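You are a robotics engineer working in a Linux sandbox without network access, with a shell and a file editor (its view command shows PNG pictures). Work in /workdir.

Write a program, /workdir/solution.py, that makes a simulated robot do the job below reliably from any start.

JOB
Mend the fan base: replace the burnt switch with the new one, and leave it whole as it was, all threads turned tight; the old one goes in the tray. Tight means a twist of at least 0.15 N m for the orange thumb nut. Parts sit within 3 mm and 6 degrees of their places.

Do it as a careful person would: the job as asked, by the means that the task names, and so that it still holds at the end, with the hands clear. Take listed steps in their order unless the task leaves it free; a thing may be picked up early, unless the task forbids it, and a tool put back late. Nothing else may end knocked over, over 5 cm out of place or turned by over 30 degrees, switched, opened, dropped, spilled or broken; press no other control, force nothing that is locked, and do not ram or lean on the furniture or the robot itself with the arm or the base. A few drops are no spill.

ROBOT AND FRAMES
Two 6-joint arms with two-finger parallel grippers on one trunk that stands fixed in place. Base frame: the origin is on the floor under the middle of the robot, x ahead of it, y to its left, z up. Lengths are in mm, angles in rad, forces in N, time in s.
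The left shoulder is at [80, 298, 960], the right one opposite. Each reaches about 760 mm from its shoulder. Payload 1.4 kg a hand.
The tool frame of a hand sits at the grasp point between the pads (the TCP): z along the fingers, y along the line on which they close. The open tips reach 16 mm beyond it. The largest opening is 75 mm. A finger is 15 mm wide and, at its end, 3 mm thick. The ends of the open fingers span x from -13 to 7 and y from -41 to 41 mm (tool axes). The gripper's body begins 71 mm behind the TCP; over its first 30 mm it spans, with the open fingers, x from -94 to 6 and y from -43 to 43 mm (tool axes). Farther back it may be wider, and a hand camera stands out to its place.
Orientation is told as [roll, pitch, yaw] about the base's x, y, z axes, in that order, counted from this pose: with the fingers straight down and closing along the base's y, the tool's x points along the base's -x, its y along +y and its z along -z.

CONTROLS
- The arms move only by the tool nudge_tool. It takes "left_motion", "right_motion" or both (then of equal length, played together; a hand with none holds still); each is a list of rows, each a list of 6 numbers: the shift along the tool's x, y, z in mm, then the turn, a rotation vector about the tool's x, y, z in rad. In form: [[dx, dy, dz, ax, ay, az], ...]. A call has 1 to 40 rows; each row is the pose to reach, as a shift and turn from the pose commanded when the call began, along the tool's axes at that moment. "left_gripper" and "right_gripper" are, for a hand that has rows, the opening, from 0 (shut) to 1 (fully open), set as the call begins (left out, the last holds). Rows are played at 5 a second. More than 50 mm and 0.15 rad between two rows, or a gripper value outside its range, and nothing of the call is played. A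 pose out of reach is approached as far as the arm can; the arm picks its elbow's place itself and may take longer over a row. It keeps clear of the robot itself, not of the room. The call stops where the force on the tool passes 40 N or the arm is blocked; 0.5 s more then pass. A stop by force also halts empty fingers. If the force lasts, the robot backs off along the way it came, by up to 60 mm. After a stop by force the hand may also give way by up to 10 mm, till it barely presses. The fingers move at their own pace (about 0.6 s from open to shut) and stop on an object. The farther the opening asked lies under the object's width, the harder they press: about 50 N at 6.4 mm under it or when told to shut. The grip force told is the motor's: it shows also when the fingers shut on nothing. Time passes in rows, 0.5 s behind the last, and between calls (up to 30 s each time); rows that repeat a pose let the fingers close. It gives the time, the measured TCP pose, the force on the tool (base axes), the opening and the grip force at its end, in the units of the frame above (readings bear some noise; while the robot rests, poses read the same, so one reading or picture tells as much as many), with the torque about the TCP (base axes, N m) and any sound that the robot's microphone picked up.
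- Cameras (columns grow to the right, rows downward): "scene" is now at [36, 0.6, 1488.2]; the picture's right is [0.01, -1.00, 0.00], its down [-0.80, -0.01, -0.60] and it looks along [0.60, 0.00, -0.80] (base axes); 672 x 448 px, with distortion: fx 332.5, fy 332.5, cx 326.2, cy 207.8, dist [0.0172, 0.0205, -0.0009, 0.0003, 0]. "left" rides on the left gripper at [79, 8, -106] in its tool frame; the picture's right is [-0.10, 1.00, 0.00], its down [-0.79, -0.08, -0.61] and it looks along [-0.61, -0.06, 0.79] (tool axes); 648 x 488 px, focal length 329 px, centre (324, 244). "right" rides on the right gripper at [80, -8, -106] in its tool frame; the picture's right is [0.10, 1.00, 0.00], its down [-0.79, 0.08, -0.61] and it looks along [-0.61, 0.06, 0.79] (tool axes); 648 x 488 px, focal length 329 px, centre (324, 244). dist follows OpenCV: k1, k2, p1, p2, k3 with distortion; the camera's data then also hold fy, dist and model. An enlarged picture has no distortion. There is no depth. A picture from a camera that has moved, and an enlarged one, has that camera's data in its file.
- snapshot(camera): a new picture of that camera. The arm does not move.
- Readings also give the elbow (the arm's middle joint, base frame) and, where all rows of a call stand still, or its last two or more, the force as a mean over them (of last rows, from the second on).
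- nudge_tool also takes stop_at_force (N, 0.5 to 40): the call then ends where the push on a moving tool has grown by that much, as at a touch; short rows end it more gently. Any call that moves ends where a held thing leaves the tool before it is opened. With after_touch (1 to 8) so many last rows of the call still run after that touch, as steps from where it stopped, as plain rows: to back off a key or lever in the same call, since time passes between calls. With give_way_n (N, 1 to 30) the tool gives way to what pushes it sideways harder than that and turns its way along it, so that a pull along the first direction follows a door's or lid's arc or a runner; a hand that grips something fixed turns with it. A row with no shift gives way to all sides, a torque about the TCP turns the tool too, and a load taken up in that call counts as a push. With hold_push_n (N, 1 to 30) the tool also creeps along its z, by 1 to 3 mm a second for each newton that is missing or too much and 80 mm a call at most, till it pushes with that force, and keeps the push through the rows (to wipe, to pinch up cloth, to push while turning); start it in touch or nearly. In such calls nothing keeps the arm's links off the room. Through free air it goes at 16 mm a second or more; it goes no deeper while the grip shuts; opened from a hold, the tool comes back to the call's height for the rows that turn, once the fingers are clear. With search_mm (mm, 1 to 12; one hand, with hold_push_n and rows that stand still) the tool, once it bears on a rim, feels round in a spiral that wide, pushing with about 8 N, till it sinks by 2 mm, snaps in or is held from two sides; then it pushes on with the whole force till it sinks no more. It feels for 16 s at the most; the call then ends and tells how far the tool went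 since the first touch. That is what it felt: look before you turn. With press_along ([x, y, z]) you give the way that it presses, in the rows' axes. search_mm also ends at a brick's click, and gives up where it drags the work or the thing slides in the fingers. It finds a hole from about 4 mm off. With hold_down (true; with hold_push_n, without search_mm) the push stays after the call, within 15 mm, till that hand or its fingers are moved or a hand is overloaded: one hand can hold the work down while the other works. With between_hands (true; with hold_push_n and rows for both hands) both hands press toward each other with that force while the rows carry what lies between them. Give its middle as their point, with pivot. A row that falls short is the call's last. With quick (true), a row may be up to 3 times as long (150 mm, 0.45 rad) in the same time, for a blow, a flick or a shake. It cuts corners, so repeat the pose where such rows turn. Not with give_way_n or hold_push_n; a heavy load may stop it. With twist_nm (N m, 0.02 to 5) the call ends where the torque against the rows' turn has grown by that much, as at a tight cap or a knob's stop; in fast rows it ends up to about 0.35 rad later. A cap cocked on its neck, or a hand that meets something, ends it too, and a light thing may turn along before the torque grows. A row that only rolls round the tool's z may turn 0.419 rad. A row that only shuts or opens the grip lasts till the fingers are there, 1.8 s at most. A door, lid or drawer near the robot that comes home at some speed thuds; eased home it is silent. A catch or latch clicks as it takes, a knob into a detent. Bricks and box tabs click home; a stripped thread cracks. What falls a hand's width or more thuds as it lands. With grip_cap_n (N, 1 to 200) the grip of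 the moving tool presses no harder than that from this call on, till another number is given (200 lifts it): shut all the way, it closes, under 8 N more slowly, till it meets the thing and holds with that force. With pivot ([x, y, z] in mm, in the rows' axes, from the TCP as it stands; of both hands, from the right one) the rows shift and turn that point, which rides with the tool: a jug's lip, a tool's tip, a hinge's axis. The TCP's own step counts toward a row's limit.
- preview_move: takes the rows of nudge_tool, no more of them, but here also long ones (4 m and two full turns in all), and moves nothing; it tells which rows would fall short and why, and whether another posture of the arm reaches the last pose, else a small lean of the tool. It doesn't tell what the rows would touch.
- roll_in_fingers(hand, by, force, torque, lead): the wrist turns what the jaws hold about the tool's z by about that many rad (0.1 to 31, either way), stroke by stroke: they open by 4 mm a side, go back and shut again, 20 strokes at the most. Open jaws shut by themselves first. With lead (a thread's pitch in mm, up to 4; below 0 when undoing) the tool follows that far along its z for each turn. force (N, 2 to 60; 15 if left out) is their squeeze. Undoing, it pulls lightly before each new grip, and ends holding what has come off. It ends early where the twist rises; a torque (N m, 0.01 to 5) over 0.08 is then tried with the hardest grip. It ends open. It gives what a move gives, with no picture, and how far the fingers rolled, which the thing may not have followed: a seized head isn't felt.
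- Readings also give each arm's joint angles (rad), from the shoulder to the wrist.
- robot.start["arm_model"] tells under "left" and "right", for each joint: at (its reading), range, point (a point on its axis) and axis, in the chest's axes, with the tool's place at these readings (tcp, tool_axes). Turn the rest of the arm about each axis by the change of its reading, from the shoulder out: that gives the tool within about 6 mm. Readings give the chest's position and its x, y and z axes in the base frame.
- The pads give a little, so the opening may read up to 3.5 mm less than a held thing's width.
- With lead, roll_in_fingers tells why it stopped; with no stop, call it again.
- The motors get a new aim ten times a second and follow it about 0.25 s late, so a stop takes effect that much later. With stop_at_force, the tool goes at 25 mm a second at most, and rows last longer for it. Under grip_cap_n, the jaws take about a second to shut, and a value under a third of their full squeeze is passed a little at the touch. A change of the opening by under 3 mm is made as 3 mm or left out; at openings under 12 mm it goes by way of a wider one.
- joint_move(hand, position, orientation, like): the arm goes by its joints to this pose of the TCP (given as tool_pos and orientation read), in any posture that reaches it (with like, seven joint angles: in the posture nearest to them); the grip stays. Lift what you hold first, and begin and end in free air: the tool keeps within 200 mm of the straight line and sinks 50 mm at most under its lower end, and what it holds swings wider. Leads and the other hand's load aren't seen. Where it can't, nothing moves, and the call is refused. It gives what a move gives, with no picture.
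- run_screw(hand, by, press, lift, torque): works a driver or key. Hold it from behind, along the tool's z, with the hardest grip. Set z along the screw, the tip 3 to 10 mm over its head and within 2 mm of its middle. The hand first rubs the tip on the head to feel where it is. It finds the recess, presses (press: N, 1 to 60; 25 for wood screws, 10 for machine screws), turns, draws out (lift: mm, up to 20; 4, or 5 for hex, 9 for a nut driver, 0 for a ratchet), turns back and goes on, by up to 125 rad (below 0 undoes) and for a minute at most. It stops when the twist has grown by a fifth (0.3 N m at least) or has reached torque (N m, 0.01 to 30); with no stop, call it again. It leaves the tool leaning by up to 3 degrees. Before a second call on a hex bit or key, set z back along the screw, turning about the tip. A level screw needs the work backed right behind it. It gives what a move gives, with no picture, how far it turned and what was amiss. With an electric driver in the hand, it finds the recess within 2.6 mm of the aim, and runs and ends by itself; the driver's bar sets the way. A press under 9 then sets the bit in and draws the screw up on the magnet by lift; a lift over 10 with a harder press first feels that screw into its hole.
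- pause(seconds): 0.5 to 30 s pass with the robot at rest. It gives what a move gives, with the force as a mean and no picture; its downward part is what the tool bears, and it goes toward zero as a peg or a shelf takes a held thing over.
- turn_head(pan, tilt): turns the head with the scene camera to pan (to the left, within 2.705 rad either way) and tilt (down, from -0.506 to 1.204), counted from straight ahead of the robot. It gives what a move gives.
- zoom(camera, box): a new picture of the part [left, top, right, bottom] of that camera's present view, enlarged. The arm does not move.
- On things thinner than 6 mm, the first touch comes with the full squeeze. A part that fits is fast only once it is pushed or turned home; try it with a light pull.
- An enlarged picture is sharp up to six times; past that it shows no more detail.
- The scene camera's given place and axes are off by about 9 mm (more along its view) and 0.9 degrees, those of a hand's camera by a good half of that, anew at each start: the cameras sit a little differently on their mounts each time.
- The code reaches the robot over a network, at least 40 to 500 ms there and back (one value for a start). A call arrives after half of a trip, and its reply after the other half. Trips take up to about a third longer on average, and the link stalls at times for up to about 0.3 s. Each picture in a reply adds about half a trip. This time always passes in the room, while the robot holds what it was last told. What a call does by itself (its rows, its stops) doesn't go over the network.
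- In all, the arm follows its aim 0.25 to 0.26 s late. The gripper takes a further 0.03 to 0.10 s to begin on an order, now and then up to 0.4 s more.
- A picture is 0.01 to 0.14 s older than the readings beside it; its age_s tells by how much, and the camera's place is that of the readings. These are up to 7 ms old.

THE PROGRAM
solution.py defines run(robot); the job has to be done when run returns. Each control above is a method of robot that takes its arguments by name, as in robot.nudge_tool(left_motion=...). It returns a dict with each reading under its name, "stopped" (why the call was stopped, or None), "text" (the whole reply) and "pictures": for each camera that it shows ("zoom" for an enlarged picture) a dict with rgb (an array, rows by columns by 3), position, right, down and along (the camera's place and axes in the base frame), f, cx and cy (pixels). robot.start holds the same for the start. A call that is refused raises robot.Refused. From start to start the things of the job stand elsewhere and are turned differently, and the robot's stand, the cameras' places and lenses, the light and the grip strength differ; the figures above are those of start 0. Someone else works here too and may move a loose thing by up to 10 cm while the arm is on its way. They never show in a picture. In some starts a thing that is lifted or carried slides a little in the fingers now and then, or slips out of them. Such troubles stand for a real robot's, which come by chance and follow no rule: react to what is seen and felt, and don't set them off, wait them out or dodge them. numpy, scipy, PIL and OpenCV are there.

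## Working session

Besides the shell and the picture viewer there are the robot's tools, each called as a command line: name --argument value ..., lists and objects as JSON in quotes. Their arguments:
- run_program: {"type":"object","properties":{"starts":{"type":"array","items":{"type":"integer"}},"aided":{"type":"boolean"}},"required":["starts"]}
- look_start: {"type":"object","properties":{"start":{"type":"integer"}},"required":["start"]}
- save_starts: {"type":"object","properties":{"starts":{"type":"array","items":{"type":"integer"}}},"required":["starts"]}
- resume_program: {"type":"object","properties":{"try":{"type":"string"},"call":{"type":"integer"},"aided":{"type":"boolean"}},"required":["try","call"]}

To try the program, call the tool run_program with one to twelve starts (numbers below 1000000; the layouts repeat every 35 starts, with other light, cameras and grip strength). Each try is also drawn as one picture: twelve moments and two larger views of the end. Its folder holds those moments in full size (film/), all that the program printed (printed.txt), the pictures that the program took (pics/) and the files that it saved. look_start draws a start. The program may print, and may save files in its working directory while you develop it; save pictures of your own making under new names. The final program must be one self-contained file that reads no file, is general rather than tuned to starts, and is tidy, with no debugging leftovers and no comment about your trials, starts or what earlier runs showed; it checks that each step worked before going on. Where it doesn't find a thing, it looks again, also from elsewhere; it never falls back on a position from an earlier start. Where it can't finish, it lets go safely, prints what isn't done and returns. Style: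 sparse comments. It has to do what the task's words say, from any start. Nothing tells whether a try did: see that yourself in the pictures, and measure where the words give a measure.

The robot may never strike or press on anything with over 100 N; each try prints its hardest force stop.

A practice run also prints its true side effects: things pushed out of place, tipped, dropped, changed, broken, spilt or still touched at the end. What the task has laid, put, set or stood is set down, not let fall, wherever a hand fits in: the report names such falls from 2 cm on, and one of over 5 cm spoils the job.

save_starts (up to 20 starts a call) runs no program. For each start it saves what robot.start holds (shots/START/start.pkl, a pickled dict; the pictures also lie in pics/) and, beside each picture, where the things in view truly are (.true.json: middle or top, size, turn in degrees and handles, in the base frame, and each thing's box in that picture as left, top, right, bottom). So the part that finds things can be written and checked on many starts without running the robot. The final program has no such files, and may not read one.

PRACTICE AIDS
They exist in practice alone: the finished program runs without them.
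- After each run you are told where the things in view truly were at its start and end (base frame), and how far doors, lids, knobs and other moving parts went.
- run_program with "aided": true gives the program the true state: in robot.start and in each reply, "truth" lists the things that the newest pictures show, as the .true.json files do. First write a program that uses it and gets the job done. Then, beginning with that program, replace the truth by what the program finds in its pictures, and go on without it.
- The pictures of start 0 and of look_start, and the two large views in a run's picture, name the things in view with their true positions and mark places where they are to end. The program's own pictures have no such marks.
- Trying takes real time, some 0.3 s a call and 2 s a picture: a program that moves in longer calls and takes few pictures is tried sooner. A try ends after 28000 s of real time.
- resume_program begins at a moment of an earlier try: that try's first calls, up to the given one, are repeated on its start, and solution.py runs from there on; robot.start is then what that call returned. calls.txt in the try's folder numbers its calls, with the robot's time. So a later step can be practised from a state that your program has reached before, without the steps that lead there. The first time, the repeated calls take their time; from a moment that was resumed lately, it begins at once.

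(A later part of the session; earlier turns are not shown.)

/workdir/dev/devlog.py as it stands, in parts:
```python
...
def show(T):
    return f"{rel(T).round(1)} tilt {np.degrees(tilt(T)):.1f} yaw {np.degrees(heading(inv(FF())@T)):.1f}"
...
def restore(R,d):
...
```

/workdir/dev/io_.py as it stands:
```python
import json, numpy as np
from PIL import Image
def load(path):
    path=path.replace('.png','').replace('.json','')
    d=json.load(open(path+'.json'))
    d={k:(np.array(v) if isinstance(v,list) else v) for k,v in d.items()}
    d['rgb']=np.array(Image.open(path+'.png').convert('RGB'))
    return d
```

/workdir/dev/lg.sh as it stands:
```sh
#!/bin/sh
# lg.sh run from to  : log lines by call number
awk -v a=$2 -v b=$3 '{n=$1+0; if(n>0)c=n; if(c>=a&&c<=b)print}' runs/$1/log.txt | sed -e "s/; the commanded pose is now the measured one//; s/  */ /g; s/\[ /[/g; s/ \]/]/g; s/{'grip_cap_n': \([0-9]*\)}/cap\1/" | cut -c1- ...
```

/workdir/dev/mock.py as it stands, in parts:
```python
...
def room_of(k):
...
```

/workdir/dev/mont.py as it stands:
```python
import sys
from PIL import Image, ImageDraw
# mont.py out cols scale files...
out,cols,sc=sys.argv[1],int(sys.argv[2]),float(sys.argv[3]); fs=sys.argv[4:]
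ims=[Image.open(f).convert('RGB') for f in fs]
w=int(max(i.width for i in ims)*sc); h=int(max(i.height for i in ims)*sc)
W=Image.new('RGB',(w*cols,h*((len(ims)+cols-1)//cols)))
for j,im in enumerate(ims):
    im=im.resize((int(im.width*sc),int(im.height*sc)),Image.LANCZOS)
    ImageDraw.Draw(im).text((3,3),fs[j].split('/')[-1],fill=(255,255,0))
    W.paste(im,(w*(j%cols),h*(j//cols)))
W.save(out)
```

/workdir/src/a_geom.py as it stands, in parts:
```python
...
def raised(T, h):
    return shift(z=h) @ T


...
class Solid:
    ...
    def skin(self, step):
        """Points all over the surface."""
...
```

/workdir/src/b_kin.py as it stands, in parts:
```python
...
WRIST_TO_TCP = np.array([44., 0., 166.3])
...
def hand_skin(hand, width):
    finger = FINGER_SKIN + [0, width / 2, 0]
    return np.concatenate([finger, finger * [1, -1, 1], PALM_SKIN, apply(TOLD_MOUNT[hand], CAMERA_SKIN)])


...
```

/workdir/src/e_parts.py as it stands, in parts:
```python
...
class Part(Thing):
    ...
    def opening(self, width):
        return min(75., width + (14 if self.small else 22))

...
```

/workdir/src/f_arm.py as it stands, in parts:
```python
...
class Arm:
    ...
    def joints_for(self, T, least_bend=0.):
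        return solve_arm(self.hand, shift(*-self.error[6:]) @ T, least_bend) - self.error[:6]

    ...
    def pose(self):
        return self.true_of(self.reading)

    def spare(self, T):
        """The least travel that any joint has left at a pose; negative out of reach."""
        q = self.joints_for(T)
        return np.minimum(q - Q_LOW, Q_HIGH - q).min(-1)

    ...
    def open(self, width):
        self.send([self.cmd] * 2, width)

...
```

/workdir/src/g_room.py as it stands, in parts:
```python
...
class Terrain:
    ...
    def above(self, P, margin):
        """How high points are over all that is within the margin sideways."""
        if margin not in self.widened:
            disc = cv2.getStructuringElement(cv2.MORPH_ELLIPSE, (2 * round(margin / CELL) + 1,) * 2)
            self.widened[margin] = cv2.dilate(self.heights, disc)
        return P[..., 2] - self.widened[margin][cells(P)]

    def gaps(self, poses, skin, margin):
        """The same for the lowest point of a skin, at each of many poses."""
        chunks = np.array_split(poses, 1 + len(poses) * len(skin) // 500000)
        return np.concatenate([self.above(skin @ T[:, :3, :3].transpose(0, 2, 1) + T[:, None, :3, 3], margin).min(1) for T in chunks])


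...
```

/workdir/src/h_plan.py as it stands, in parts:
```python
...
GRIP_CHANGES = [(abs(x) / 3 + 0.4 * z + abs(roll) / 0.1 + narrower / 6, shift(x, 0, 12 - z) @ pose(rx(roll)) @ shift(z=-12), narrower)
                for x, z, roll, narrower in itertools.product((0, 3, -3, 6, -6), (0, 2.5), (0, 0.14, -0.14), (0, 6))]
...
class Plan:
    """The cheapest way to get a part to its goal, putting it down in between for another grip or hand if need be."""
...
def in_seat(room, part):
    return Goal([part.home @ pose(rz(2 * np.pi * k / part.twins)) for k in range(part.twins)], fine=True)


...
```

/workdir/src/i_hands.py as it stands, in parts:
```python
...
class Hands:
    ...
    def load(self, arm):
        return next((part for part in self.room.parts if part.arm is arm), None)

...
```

```bash
cd /workdir && cat dev/lib.py | head -60; ls runs/018_start5/pics | head -20; ls runs/016_start7/pics | head -40
```

```text
import sys,glob,json,pickle; sys.path.insert(0,'/workdir/dev')
for _f in sorted(glob.glob('/workdir/src/*.py')): exec(compile(open(_f).read(),_f,'exec'))
from io_ import load
from PIL import Image
np.set_printoptions(precision=2,suppress=True,linewidth=200)
def trace(*a,**k): pass
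def log(*a): print(*a)
def draw(view,e,T,sc=2,col=(255,0,255),img=None,r=14):
    if img is None: img=cv2.resize(view.rgb,None,fx=sc,fy=sc,interpolation=cv2.INTER_CUBIC)
    if e is None: return img
    uv=view.project(apply(T,e.P if hasattr(e,'P') else e))
    for u in uv:
        if np.abs(u).max()<1e4: cv2.circle(img,tuple(int(x) for x in np.round(((u+0.5)*sc-0.5)*16)),r,col,-1,cv2.LINE_AA,4)
    return img
def sheet(ims,cols,path='/workdir/dev/a.png'):
    h=max(i.shape[0] for i in ims); w=max(i.shape[1] for i in ims)
    W=np.zeros((h*((len(ims)+cols-1)//cols),w*cols,3),np.uint8)
    for j,i in enumerate(ims): W[h*(j//cols):h*(j//cols)+i.shape[0],w*(j%cols):w*(j%cols)+i.shape[1]]=i
    Image.fromarray(W).save(path)
def ortho(view,T,z,box,sc=5):
    """plane z of the model frame; picture: up = +x, left = +y"""
    x0,x1,y0,y1=box
    ys=y1-(np.arange(int((y1-y0)*sc))+.5)/sc; xs=x1-(np.arange(int((x1-x0)*sc))+.5)/sc
    Y,X=np.meshgrid(ys,xs); uv=view.project(apply(T,np.dstack([X,Y,0*X+z]))).astype(np.float32)
    im=cv2.remap(view.rgb,uv[...,0],uv[...,1],cv2.INTER_CUBIC)
    st=10
    for x in range(int(np.ceil(x0/st))*st,int(x1)+1,st):
        for y in range(int(np.ceil(y0/st))*st,int(y1)+1,st):
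            cv2.circle(im,(int((y1-y)*sc),int((x1-x)*sc)),2 if (x or y) else 4,(0,255,255),-1)
    return im
def ba(views,Ts,model,par,free,reaches,group=None,fix=False,prior=0.02,verbose=True):
    """model(par)->Edges, blockers ; Ts model->camera; views of one group share a pose change"""
    Ts=[T.copy() for T in Ts]; par=dict(par); model=frozen(model)
    grp=list(range(len(views))) if group is None else group
    n=max(grp)+1; nf=len(free)
    for reach in reaches:
        e,B=model(par)
        K=[v.shows(apply(T,e.P),placed(B,T)) for v,T in zip(views,Ts)]
        M=[match_edges(v,e.only(k),T,reach*min(max(1,v.f/329/1.5),3)) if k.sum() else None for v,T,k in zip(views,Ts,K)]
        for it in range(3):
            e=model(par)[0]; es=[model({**par,k:par[k]+1e-3})[0] for k in free]
            H=np.zeros((6*n+nf,)*2); g=np.zeros(6*n+nf); allr=[]
            for i,(v,T,k,m) in enumerate(zip(views,Ts,K,M)):
                if m is None: allr.append([0]); continue
                q,nn,w=m
                f=lambda P,TT:((v.project(apply(TT,P[k]))-q)*nn).sum(1)
                r=f(e.P,T); J=[]
                for j in range(6):
                    x=np.zeros(6); x[j]=1e-3 if j<3 else 1e-5
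                    J.append((f(e.P,T@twist(x))-r)/x[j])
                for e2 in es: J.append((f(e2.P,T)-r)/1e-3 if len(e2.P)==len(e.P) else 0*r)
                J=np.array(J).T
                ww=w/(1+(r/max(0.4,reach/4)/max(1,v.f/329/2))**2)**2
                idx=np.r_[6*grp[i]:6*grp[i]+6,6*n:6*n+nf]
                H[np.ix_(idx,idx)]+=J.T@(J*ww[:,None]); g[idx]+=J.T@(ww*r); allr.append(r[w>0])
            H+=np.diag(np.r_[np.tile([1e9 if fix else 1e-2]*3+[1e13 if fix else 100]*3,n),[prior]*nf])
            x=-np.linalg.solve(H,g)
            Ts=[T@twist(x[6*grp[i]:6*grp[i]+6]) for i,T in enumerate(Ts)]
            for k,dx in zip(free,x[6*n:]): par[k]+=dx
    if verbose:
000_left.json
000_left.png
000_right.json
000_right.png
000_scene.json
000_scene.png
004_scene.json
004_scene.png
006_scene.json
006_scene.png
007_zoom.json
007_zoom.png
008_scene.json
008_scene.png
009_scene.json
009_scene.png
010_zoom.json
010_zoom.png
013_right.json
013_right.png
000_left.json
000_left.png
000_right.json
000_right.png
000_scene.json
000_scene.png
004_scene.json
004_scene.png
006_scene.json
006_scene.png
007_zoom.json
007_zoom.png
008_scene.json
008_scene.png
009_scene.json
009_scene.png
012_left.json
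012_left.png
015_left.json
015_left.png
016_zoom.json
016_zoom.png
021_right.json
021_right.png
```

```bash
cd /workdir && python dev/mont.py /tmp/m.png 2 0.9 runs/018_start5/pics/009_scene.png runs/018_start5/pics/013_right.png runs/016_start7/pics/009_scene.png $(ls runs/016_start7/pics/*_right.png | tail -1); grep -v " [lr] n" runs/016_start7/log.txt | cut -c1-150 | tail -22
```

```text
   0 mount left [  71.55    9.18 -106.02] 0.96
   0 mount right [  70.1    -7.21 -103.38] 0.92
   7 search leaflet 0.99 [302.8 -52.4  -1.1] tilt 0.0 yaw 15.6
   7 search tray 0.73 [  -4.4 -234.8    0.1] tilt 0.0 yaw 73.5
base [464.42 158.78 748.63] 0.9037613198213119 clutter [array([-109., -241.,    6.]), array([  82., -704.,   50.])] 2.287443439
CHECKPOINT 0 call 7
  10   sight fan base 0.98 337 change [-15.1   5.5  13.3] [ 1.52 -1.38  2.01]
  12   sight fan base 0.97 252 change [-3.7  1.1 -2.8] [-0.56 -0.34 -0.03]
  13 recognise new switch 0.55 0.76 [113.8 -44.2   5.5] tilt 89.7 yaw 91.1
[ -0.01  -0.01  -0.01   0.01   0.03   0.02 -20.87  -4.04   5.14] [ 79.8  77.7 118.8] tilt 157.1 yaw -86.5
  16   sight fan base 0.84 231 change [-12.1   7.2   6.7] [-1.62 -2.46  6.32]
[ 0.03 -0.01 -0.    0.    0.   -0.09 -3.66 -0.12  1.9 ] [-73.3 -52.9 182.2] tilt 150.0 yaw 42.1
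CHECKPOINT 1 call 16
cpu 3.909497119
```

View /tmp/m.png

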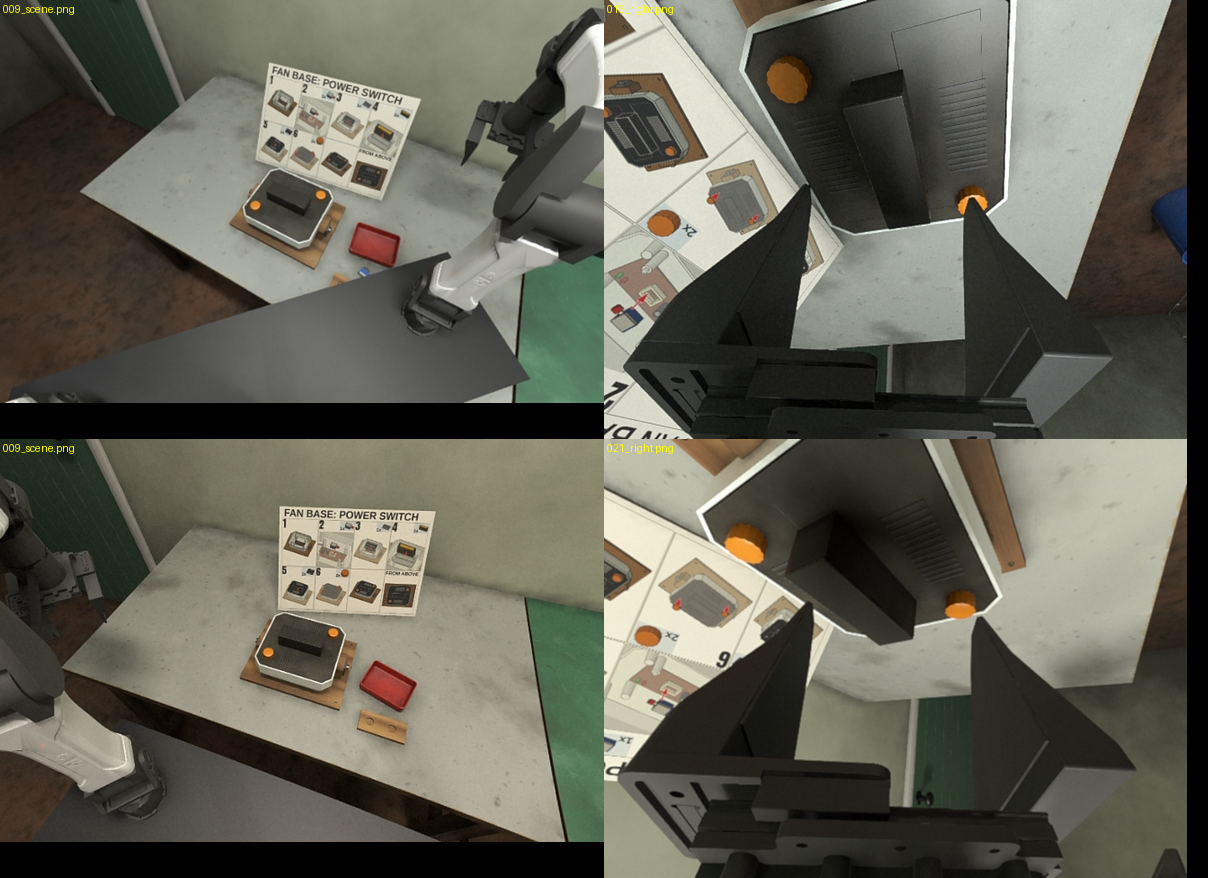

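```bash
cd /workdir && cat > dev/t10.py <<'EOF'
import sys
sys.argv=['x']; __name__='m'
exec(open('/workdir/dev/mock.py').read())
def study(R,part):
    plan=Plan(R,part,in_seat(R,part)); T=plan.terrain
    print('at',part.middle,show(part.pose),[a.error[6:] for a in R.arms])
    for arm in R.arms:
      rows=[]
      for pen,ch,nar in GRIP_CHANGES:
        tools=part.pose@part.grips@ch
        for w in set(part.widths):
            k=np.flatnonzero((part.widths==w)&part.usable&(np.abs(tools[:,2,1])<0.45)&(tools[:,2,2]<-0.3))
            if not len(k): continue
            t=tools[k]; skin=hand_skin(arm.hand,part.opening(w)-nar); tips,body=skin[skin[:,2]>-12],skin[skin[:,2]<=-12]
            sp=np.minimum(arm.spare(t),arm.spare(raised(t,40))+.02); g1=T.gaps(t,tips,2); g2=T.gaps(t,body,2)
            wr=T.above(t[:,:3,3]-t[:,:3,:3]@WRIST_TO_TCP,44)-48
            for j in range(len(k)): rows.append((min(sp[j]*200,g1[j]*3,g2[j]-2,wr[j]),w,round(pen,1),round(np.degrees(np.arcsin(-t[j,2,0]))),round(sp[j],2),round(g1[j],1),round(g2[j],1),round(wr[j]),arm.joints_for(t[j]).round(2)))
      rows.sort(key=lambda r:-r[0])
      for r in rows[:4]: print(arm.hand,*r)
R=room_of(5); restore(R,pickle.load(open('runs/018_start5/state6.pkl','rb'))); study(R,R.new)
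R=room_of(7)
for p in R.nuts+[R.cover,R.stack,R.burnt]: p.lost=True
study(R,R.new)
EOF
python dev/t10.py
```

```text
at [ 204.96 -269.3   749.11] [ -44.9 -251.4    8.2] tilt 90.0 yaw -101.6 [array([0., 0., 0.]), array([22.57,  2.97, -0.07])]
left -1.2717395675739454 23.3 4.4 -20 0.09 4.0 0.7 49 [1.15 1.31 0.7  0.92 1.25 1.79]
left -3.6209711195386944 23.3 3.4 -20 0.09 1.6 -1.6 46 [1.15 1.32 0.7  0.92 1.25 1.79]
left -8.906441564394981 23.3 4.4 -15 0.02 -3.0 2.9 55 [1.16 1.32 0.65 0.98 1.34 1.78]
left -11.235812970317511 23.3 5.4 -15 0.03 -3.7 2.1 54 [1.16 1.32 0.66 0.97 1.34 1.78]
right -1.2717395675739454 23.3 4.4 -20 0.45 4.0 0.7 49 [ 0.5   0.45  2.45  0.53  1.73 -0.06]
right -2.2212970034005366 23.3 3.4 -15 0.38 -0.7 3.7 56 [ 0.5   0.37  2.52  0.45  1.73 -0.07]
right -3.6209711195386944 23.3 3.4 -20 0.44 1.6 -1.6 46 [ 0.5   0.45  2.46  0.52  1.73 -0.06]
right -8.906441564394981 23.3 4.4 -15 0.39 -3.0 2.9 55 [ 0.5   0.38  2.51  0.45  1.73 -0.07]
at [597.  115.  748.2] [112.5 -41.2   8.2] tilt 90.0 yaw 90.8 [array([0., 0., 0.]), array([0., 0., 0.])]
left -2.750362338017313 34.0 4.4 20 -0.01 3.9 6.3 66 [0.3  1.28 0.65 0.83 1.54 0.29]
left -2.750362338017313 34.0 5.4 20 -0.01 4.3 6.3 66 [0.3  1.28 0.65 0.83 1.54 0.29]
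left -4.960847398930238 34.0 3.4 20 -0.02 1.6 8.7 64 [0.29 1.29 0.64 0.83 1.54 0.29]
left -4.960847398930238 34.0 4.4 20 -0.02 2.0 8.7 64 [0.29 1.29 0.64 0.83 1.54 0.29]
right -49.747053255889114 34.0 4.4 50 -0.06 5.5 -47.7 26 [0.73 1.44 0.53 0.36 1.97 0.47]
right -49.747053255889114 34.0 5.4 50 -0.06 5.8 -47.7 26 [0.73 1.44 0.53 0.36 1.97 0.47]
right -51.35402228010548 34.0 3.4 50 -0.1 3.9 -49.4 24 [0.73 1.46 0.49 0.38 1.97 0.47]
right -51.35402228010548 34.0 4.4 50 -0.1 4.2 -49.4 24 [0.73 1.46 0.49 0.38 1.97 0.47]
```

```bash
cd /workdir && python dev/mont.py /tmp/m.png 2 1 runs/016_start7/pics/015_left.png runs/016_start7/pics/016_zoom.png
```

```text
(no output)
```

View /tmp/m.png

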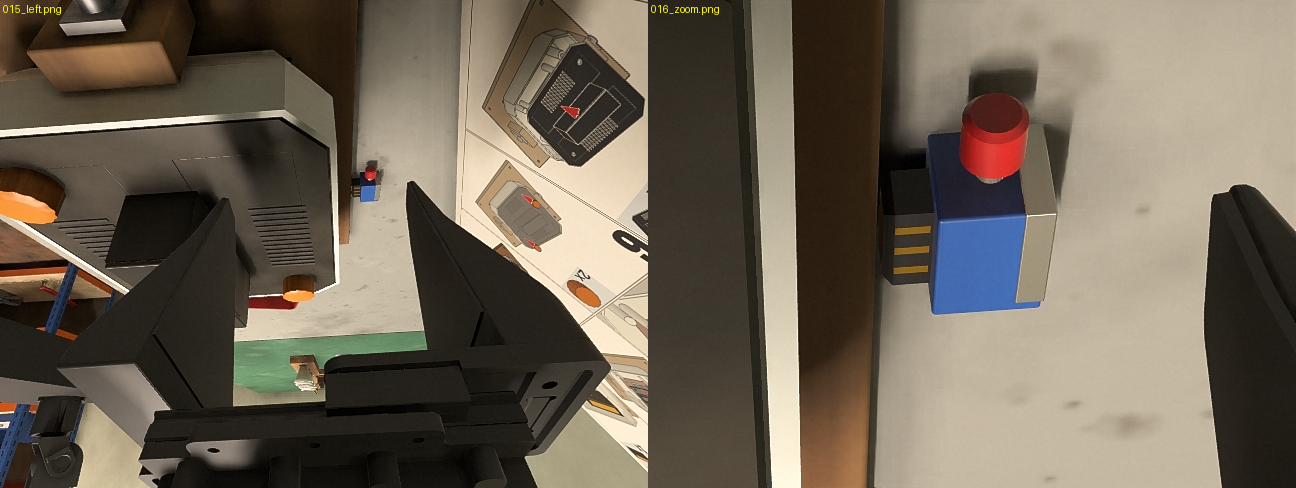

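```bash
cd /workdir && sh dev/lg.sh 018_start8 400 423 150 | cut -d' ' -f2,6-; sh dev/lg.sh 018_start8 288 312 150 | cut -d' ' -f2,5-; python - <<'EOF'
import pickle
s=pickle.load(open('/workdir/shots/0/start.pkl','rb'))
print([j['range'] for j in s['arm_model']['left']['joints']] if 'joints' in s['arm_model']['left'] else s['arm_model']['left'])
EOF
```

```text
400 [-0.5 -4. 68.4] lag [2.2 0.6 0.3] [-0. -0.4 -0.1] F [1.5 -0.3 0.3] M [0.01 -0.02 -0.03] w 15.4 
401 [-1.8 -4. 66.9] lag [0.9 0.6 0.8] [0.1 -0.2 -0.1] F [0.3 -0.3 -0.3] M [0.02 0.06 -0.05] w 15.4 
402 [-1.8 -3.4 65.5] lag [0. 1.3 1.4] [0.1 -0.2 -0.1] F [-3.9 1.6 1.] M [0.02 0.02 -0.01] w 15.4 
403 [0. -5.1 63.1] lag [1. 0.1 1.] [0.1 -0.3 -0.2] F [-4. 1.4 0.8] M [-0.01 -0.05 -0.02] w 15.4 
404 [0. -4.4 62.3] lag [1. 0.4 2.2] [0.2 -0.2 -0.1] F [-1. 0.3 1.6] M [0.05 0. -0.05] w 15.4 
405 [-0.3 -4.6 60.9] lag [0.8 0.1 2.8] [-0. -0.2 -0.1] F [0.3 0. 2.4] M [0.02 0.01 -0.02] w 15.4 
406 [-1. -5. 58.3] lag [0. -0.4 2.2] [-0.1 0.1 -0.1] F [-4.5 1.1 2.6] M [0.02 0.02 0.02] w 15.4 
407 [-0.4 -4. 57.7] lag [0.2 0.2 3.6] [-0. 0.1 -0.1] F [-2.2 0.4 3.7] M [0.11 0.02 0.] w 15.4 
408 [-0.1 -4. 57.3] lag [0.3 0.4 5.2] [-0.1 0.1 0.] F [-3.7 0.6 6.3] M [0.08 0.01 0.01] w 15.4 
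408 [-0.2 -3.8 38.1] tilt 0.5 yaw -89.7 -0.918366854035412
409 [-0.2 -3.9 56.7] lag [0.2 0.5 6.6] [-0.1 0.1 0.] F [-2.3 -0.3 9.3] M [0.13 0.02 0.01] w 15.4 
410 [-0.3 -4.4 56.2] lag [0. 0.2 8.1] [-0.1 0.1 0.] F [-4.6 1.1 10.1] M [0.09 -0.03 -0.04] w 15.4 
411 [-0.4 -4.6 55.4] lag [-0.2 -0.1 9.3] [-0. 0.1 -0.1] F [-4.1 0.9 14.1] M [0.09 0.03 0.03] w 15.4 
412 [-0.4 -4.2 55.] lag [-0.3 0.2 10.9] [-0. 0. 0.1] F [0.4 -0.7 17.8] M [0.07 0.09 0.01] w 15.4 
413 [-0.7 -4.2 54.5] lag [-0.8 0.2 12.4] [-0. 0.2 0.1] F [-4.3 1. 19.5] M [0.08 0.03 -0.02] w 15.4 
414 [-0.9 -4.1 53.6] lag [-1.3 0.4 13.5] [0.1 0.3 0.2] F [-2.3 0.1 20.] M [0.17 0.04 0.] w 15.4 {'heard': 'snap'}
415 [-0.9 -4.1 53.1] lag [-1.7 0.5 15.] [0.1 0.3 0.2] F [-4. 0.2 22.9] M [0.14 0.03 -0.03] w 15.4 
416 [-1.1 -4.3 52.6] lag [-2.3 0.4 16.5] [0.1 0.5 0.3] F [-4.2 0.6 25.9] M [0.04 -0.02 -0.06] w 15.4 
417 [-1.1 -4.2 52.2] lag [-2.8 0.5 18.1] [0.2 0.6 0.3] F [-4.6 -0.3 26.5] M [0. -0.05 -0.06] w 15.4 
418 [-2.4 -3.8 50.5] lag [-4.7 0.9 18.3] [0.4 0.9 0.3] F [-4.6 1.2 28.8] M [-0.09 0.02 -0.06] w 15.4 
419 [-0.6 -4.4 54.3] lag [-2.9 0.3 9.1] [0.2 0.6 0.3] F [-5.5 0.5 13.2] M [-0.11 -0.17 -0.08] w 15.4 
420 g30 [-5.9 -4. 54.6] lag [-8.2 0.7 9.2] [0.3 2. 0.6] F [-6.2 0.5 14.1] M [0.05 -0.16 -0.02] w 30.0 
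421 [-1.6 -4.4 82.1] lag [2. 0. -1.2] [-0. -0.4 -0.1] F [-3.1 0.2 -0.9] M [-0.02 -0.01 -0.01] w 30.4 
422 0.87 235 change [-0.1 -1.5 -0.2] [-0.02 -0.02 -0.1]
423 0.73 86 change [-0.1 0.6 0.2] [-0.78 -0.17 -0.36]
423
423 [0. -4. 38.9] tilt 0.8 yaw -89.6
7
7 carrier']
423 carrier from [-92.7 473.1 3.] tilt 0.0 yaw 45.3 left width 24 46 roll 0 lean 0 cost 0.11 
288 with carrier 0.59 179 change [-0.1 -0.8 -0.4] [-0.18 0.19 -0.02]
288
5
5 switch']
288 switch from [0. -4. 39.] tilt 0.0 yaw -90.0 left width 16.0 30.0 roll 0 lean 40 cost 2.75 
289 n38 g30 [-0. 5.9 93.9] lag [0. 2.7 -0.3] [0.6 0.2 0.5] F [-3.6 0. 0.4] M [0.02 0.01 0.] w 29.2 
290 base 0.76 283 change [1.3 2.3 1.9] [0.08 -0.59 0.21]
291 n2 [0.5 5.7 73.9] lag [0.5 2.5 1.7] [0.6 0.1 0.6] F [-0.9 0. 0.2] M [0.05 0.07 0.02] w 29.2 
292 n1 [0.1 3.9 72.3] lag [0.5 2.6 1.4] [0.8 -0. 0.6] F [-0.3 0.2 0.6] M [0.02 0.05 0.08] w 29.2 
293 base 0.76 251 change [0.5 2. 0.2] [0.06 -0. 0.24]
294 n2 [-2. 4. 56.7] lag [-1.7 2.7 0.3] [0.6 0.5 0.6] F [-3.2 0.5 0.5] M [0.07 0.04 0.04] w 29.2 
295 n1 [0.1 2.9 57.4] lag [-1.2 2.2 0.1] [0.4 0.6 0.6] F [-3.1 0.2 0.2] M [0.01 -0.01 0.] w 29.2 
296 n2 g0 [-0.3 2.1 57.4] lag [-1.6 1.4 0.1] [0.4 0.8 0.5] F [-2.5 0.6 0.9] M [-0.01 -0.04 0.06] w 15.4 cap30 
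297 n11 [1.6 2. 97.3] lag [0.3 1.3 -4.9] [0.8 0.4 0.3] F [-0.3 0. -2.3] M [0. -0.01 0.03] w 15.4 {'heard': 'pop'}
298 switch 0.71 55 change [-1.5 0. 0.9] [-0.2 -0.9 0.1]
298
298 switch [68.2 -214.4 11.3] tilt 0.0 yaw -24.5 True
299 n23 [59.3 -209.6 52.7] lag [-1.8 1.5 -1.9] [0.3 0.7 -0.5] F [2.1 -1.7 -0.8] M [0.02 0.04 -0.06] w 15.4 
300 base 0.0 0 change [0. -0. -0.] [-0. -0. 0.]
301 switch 0.59 45 change [-0.1 -0. 0.2] [0. -0.1 0.1]
301
302 n2 [59.3 -210.2 39.1] lag [-1.6 0.8 1.5] [0.2 0.4 -0.6] F [-1. 1.8 0.8] M [0.01 0.04 -0.03] w 15.4 
303 n1 [60.5 -210.5 37.3] lag [-1.7 1.2 0.9] [0.3 0.5 -0.6] F [-2.8 2.6 1.1] M [0.04 0.05 -0.03] w 15.4 
304 n1 [61.1 -211.3 35.9] lag [-1.2 0.4 1.6] [0.2 0.5 -0.5] F [-2. 1.6 -0.3] M [0.02 0.02 -0.01] w 15.4 
305 n1 [61.4 -211. 34.1] lag [-0.7 0.5 1.8] [0.1 0.3 -0.6] F [-2.3 1.9 1.3] M [0.06 0. -0.04] w 15.4 
306 n1 [62. -211.4 33.5] lag [0.1 0.1 3.2] [0.1 0.2 -0.4] F [-1. 0.8 2.] M [0.03 0.03 0.01] w 15.4 
307 n1 [64.4 -213.5 33.7] lag [3. -2.2 5.4] [-0.5 -0.7 -0.4] F [1.6 -0.6 5.3] M [0.04 0.09 -0.01] w 15.4 
308 n1 [64.6 -213.5 34.2] lag [3.2 -2.2 3.4] [-0.5 -0.7 -0.4] F [-5.3 3.1 0.1] M [-0.01 -0.02 -0.01] w 15.4 
309 n2 g30 [65.2 -213.1 34.6] lag [3.8 -1.8 3.8] [-0.5 -0.7 -0.4] F [-0.1 0. 0.3] M [-0.01 -0.01 0.01] w 30.4 
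310 n5 [66.5 -214.1 56.1] lag [0.9 -0.7 -4.2] [0.1 -0. -0.3] F [-0.3 0.5 -1.6] M [-0.01 -0.04 -0.02] w 30.4 
311 base 0.0 0 change [0. -0. -0.] [-0. -0. 0.]
312 switch 0.8 94 change [-1.4 -0.2 -1.5] [-0.13 -0.87 -0.05]
312
6
6 switch']
312 switch from [-186.6 8.3 8.2] tilt 90.0 yaw 179.7 left width 34.0 48.0 roll 0 lean 50 cost 5.26 stops
{'at': [0.1124, 0.15429, 0.00017, 1.51407, 1.46398, 1.57795, 0.10524], 'range': [[-2.58309, 3.01942], [-1.53589, 2.05949], [0.0, 0.0], [0.03491, 3.05433], [-1.53589, 1.53589], [0.03491, 3.10669], [-2.05949, 2.05949]], 'point': [[60.0, 300.0, -40.9], [79.9, 297.7, 0.0], [79.9, 297.7, 0.0], [120.2, 293.2, 260.9], [368.3, 265.2, 296.7], [408.2, 260.7, 223.1], [369.3, 265.3, 187.4]], 'axis': [[0.0, 0.0, -1.0], [0.1121, 0.9937, 0.0], [0.0, 0.0, 0.0], [0.1121, 0.9937, 0.0], [0.1121, 0.9937, 0.0], [0.9937, -0.1121, 0.0091], [-0.0099, -0.0062, 0.9999]], 'slides': [False, False, False, False, False, False, False], 'tcp': [326.6, 266.5, 56.0], 'tool_axes': [[-0.9999, 0.0071, -0.0099], [0.007, 1.0, 0.0062], [0.0099, 0.0062, -0.9999]]}
```

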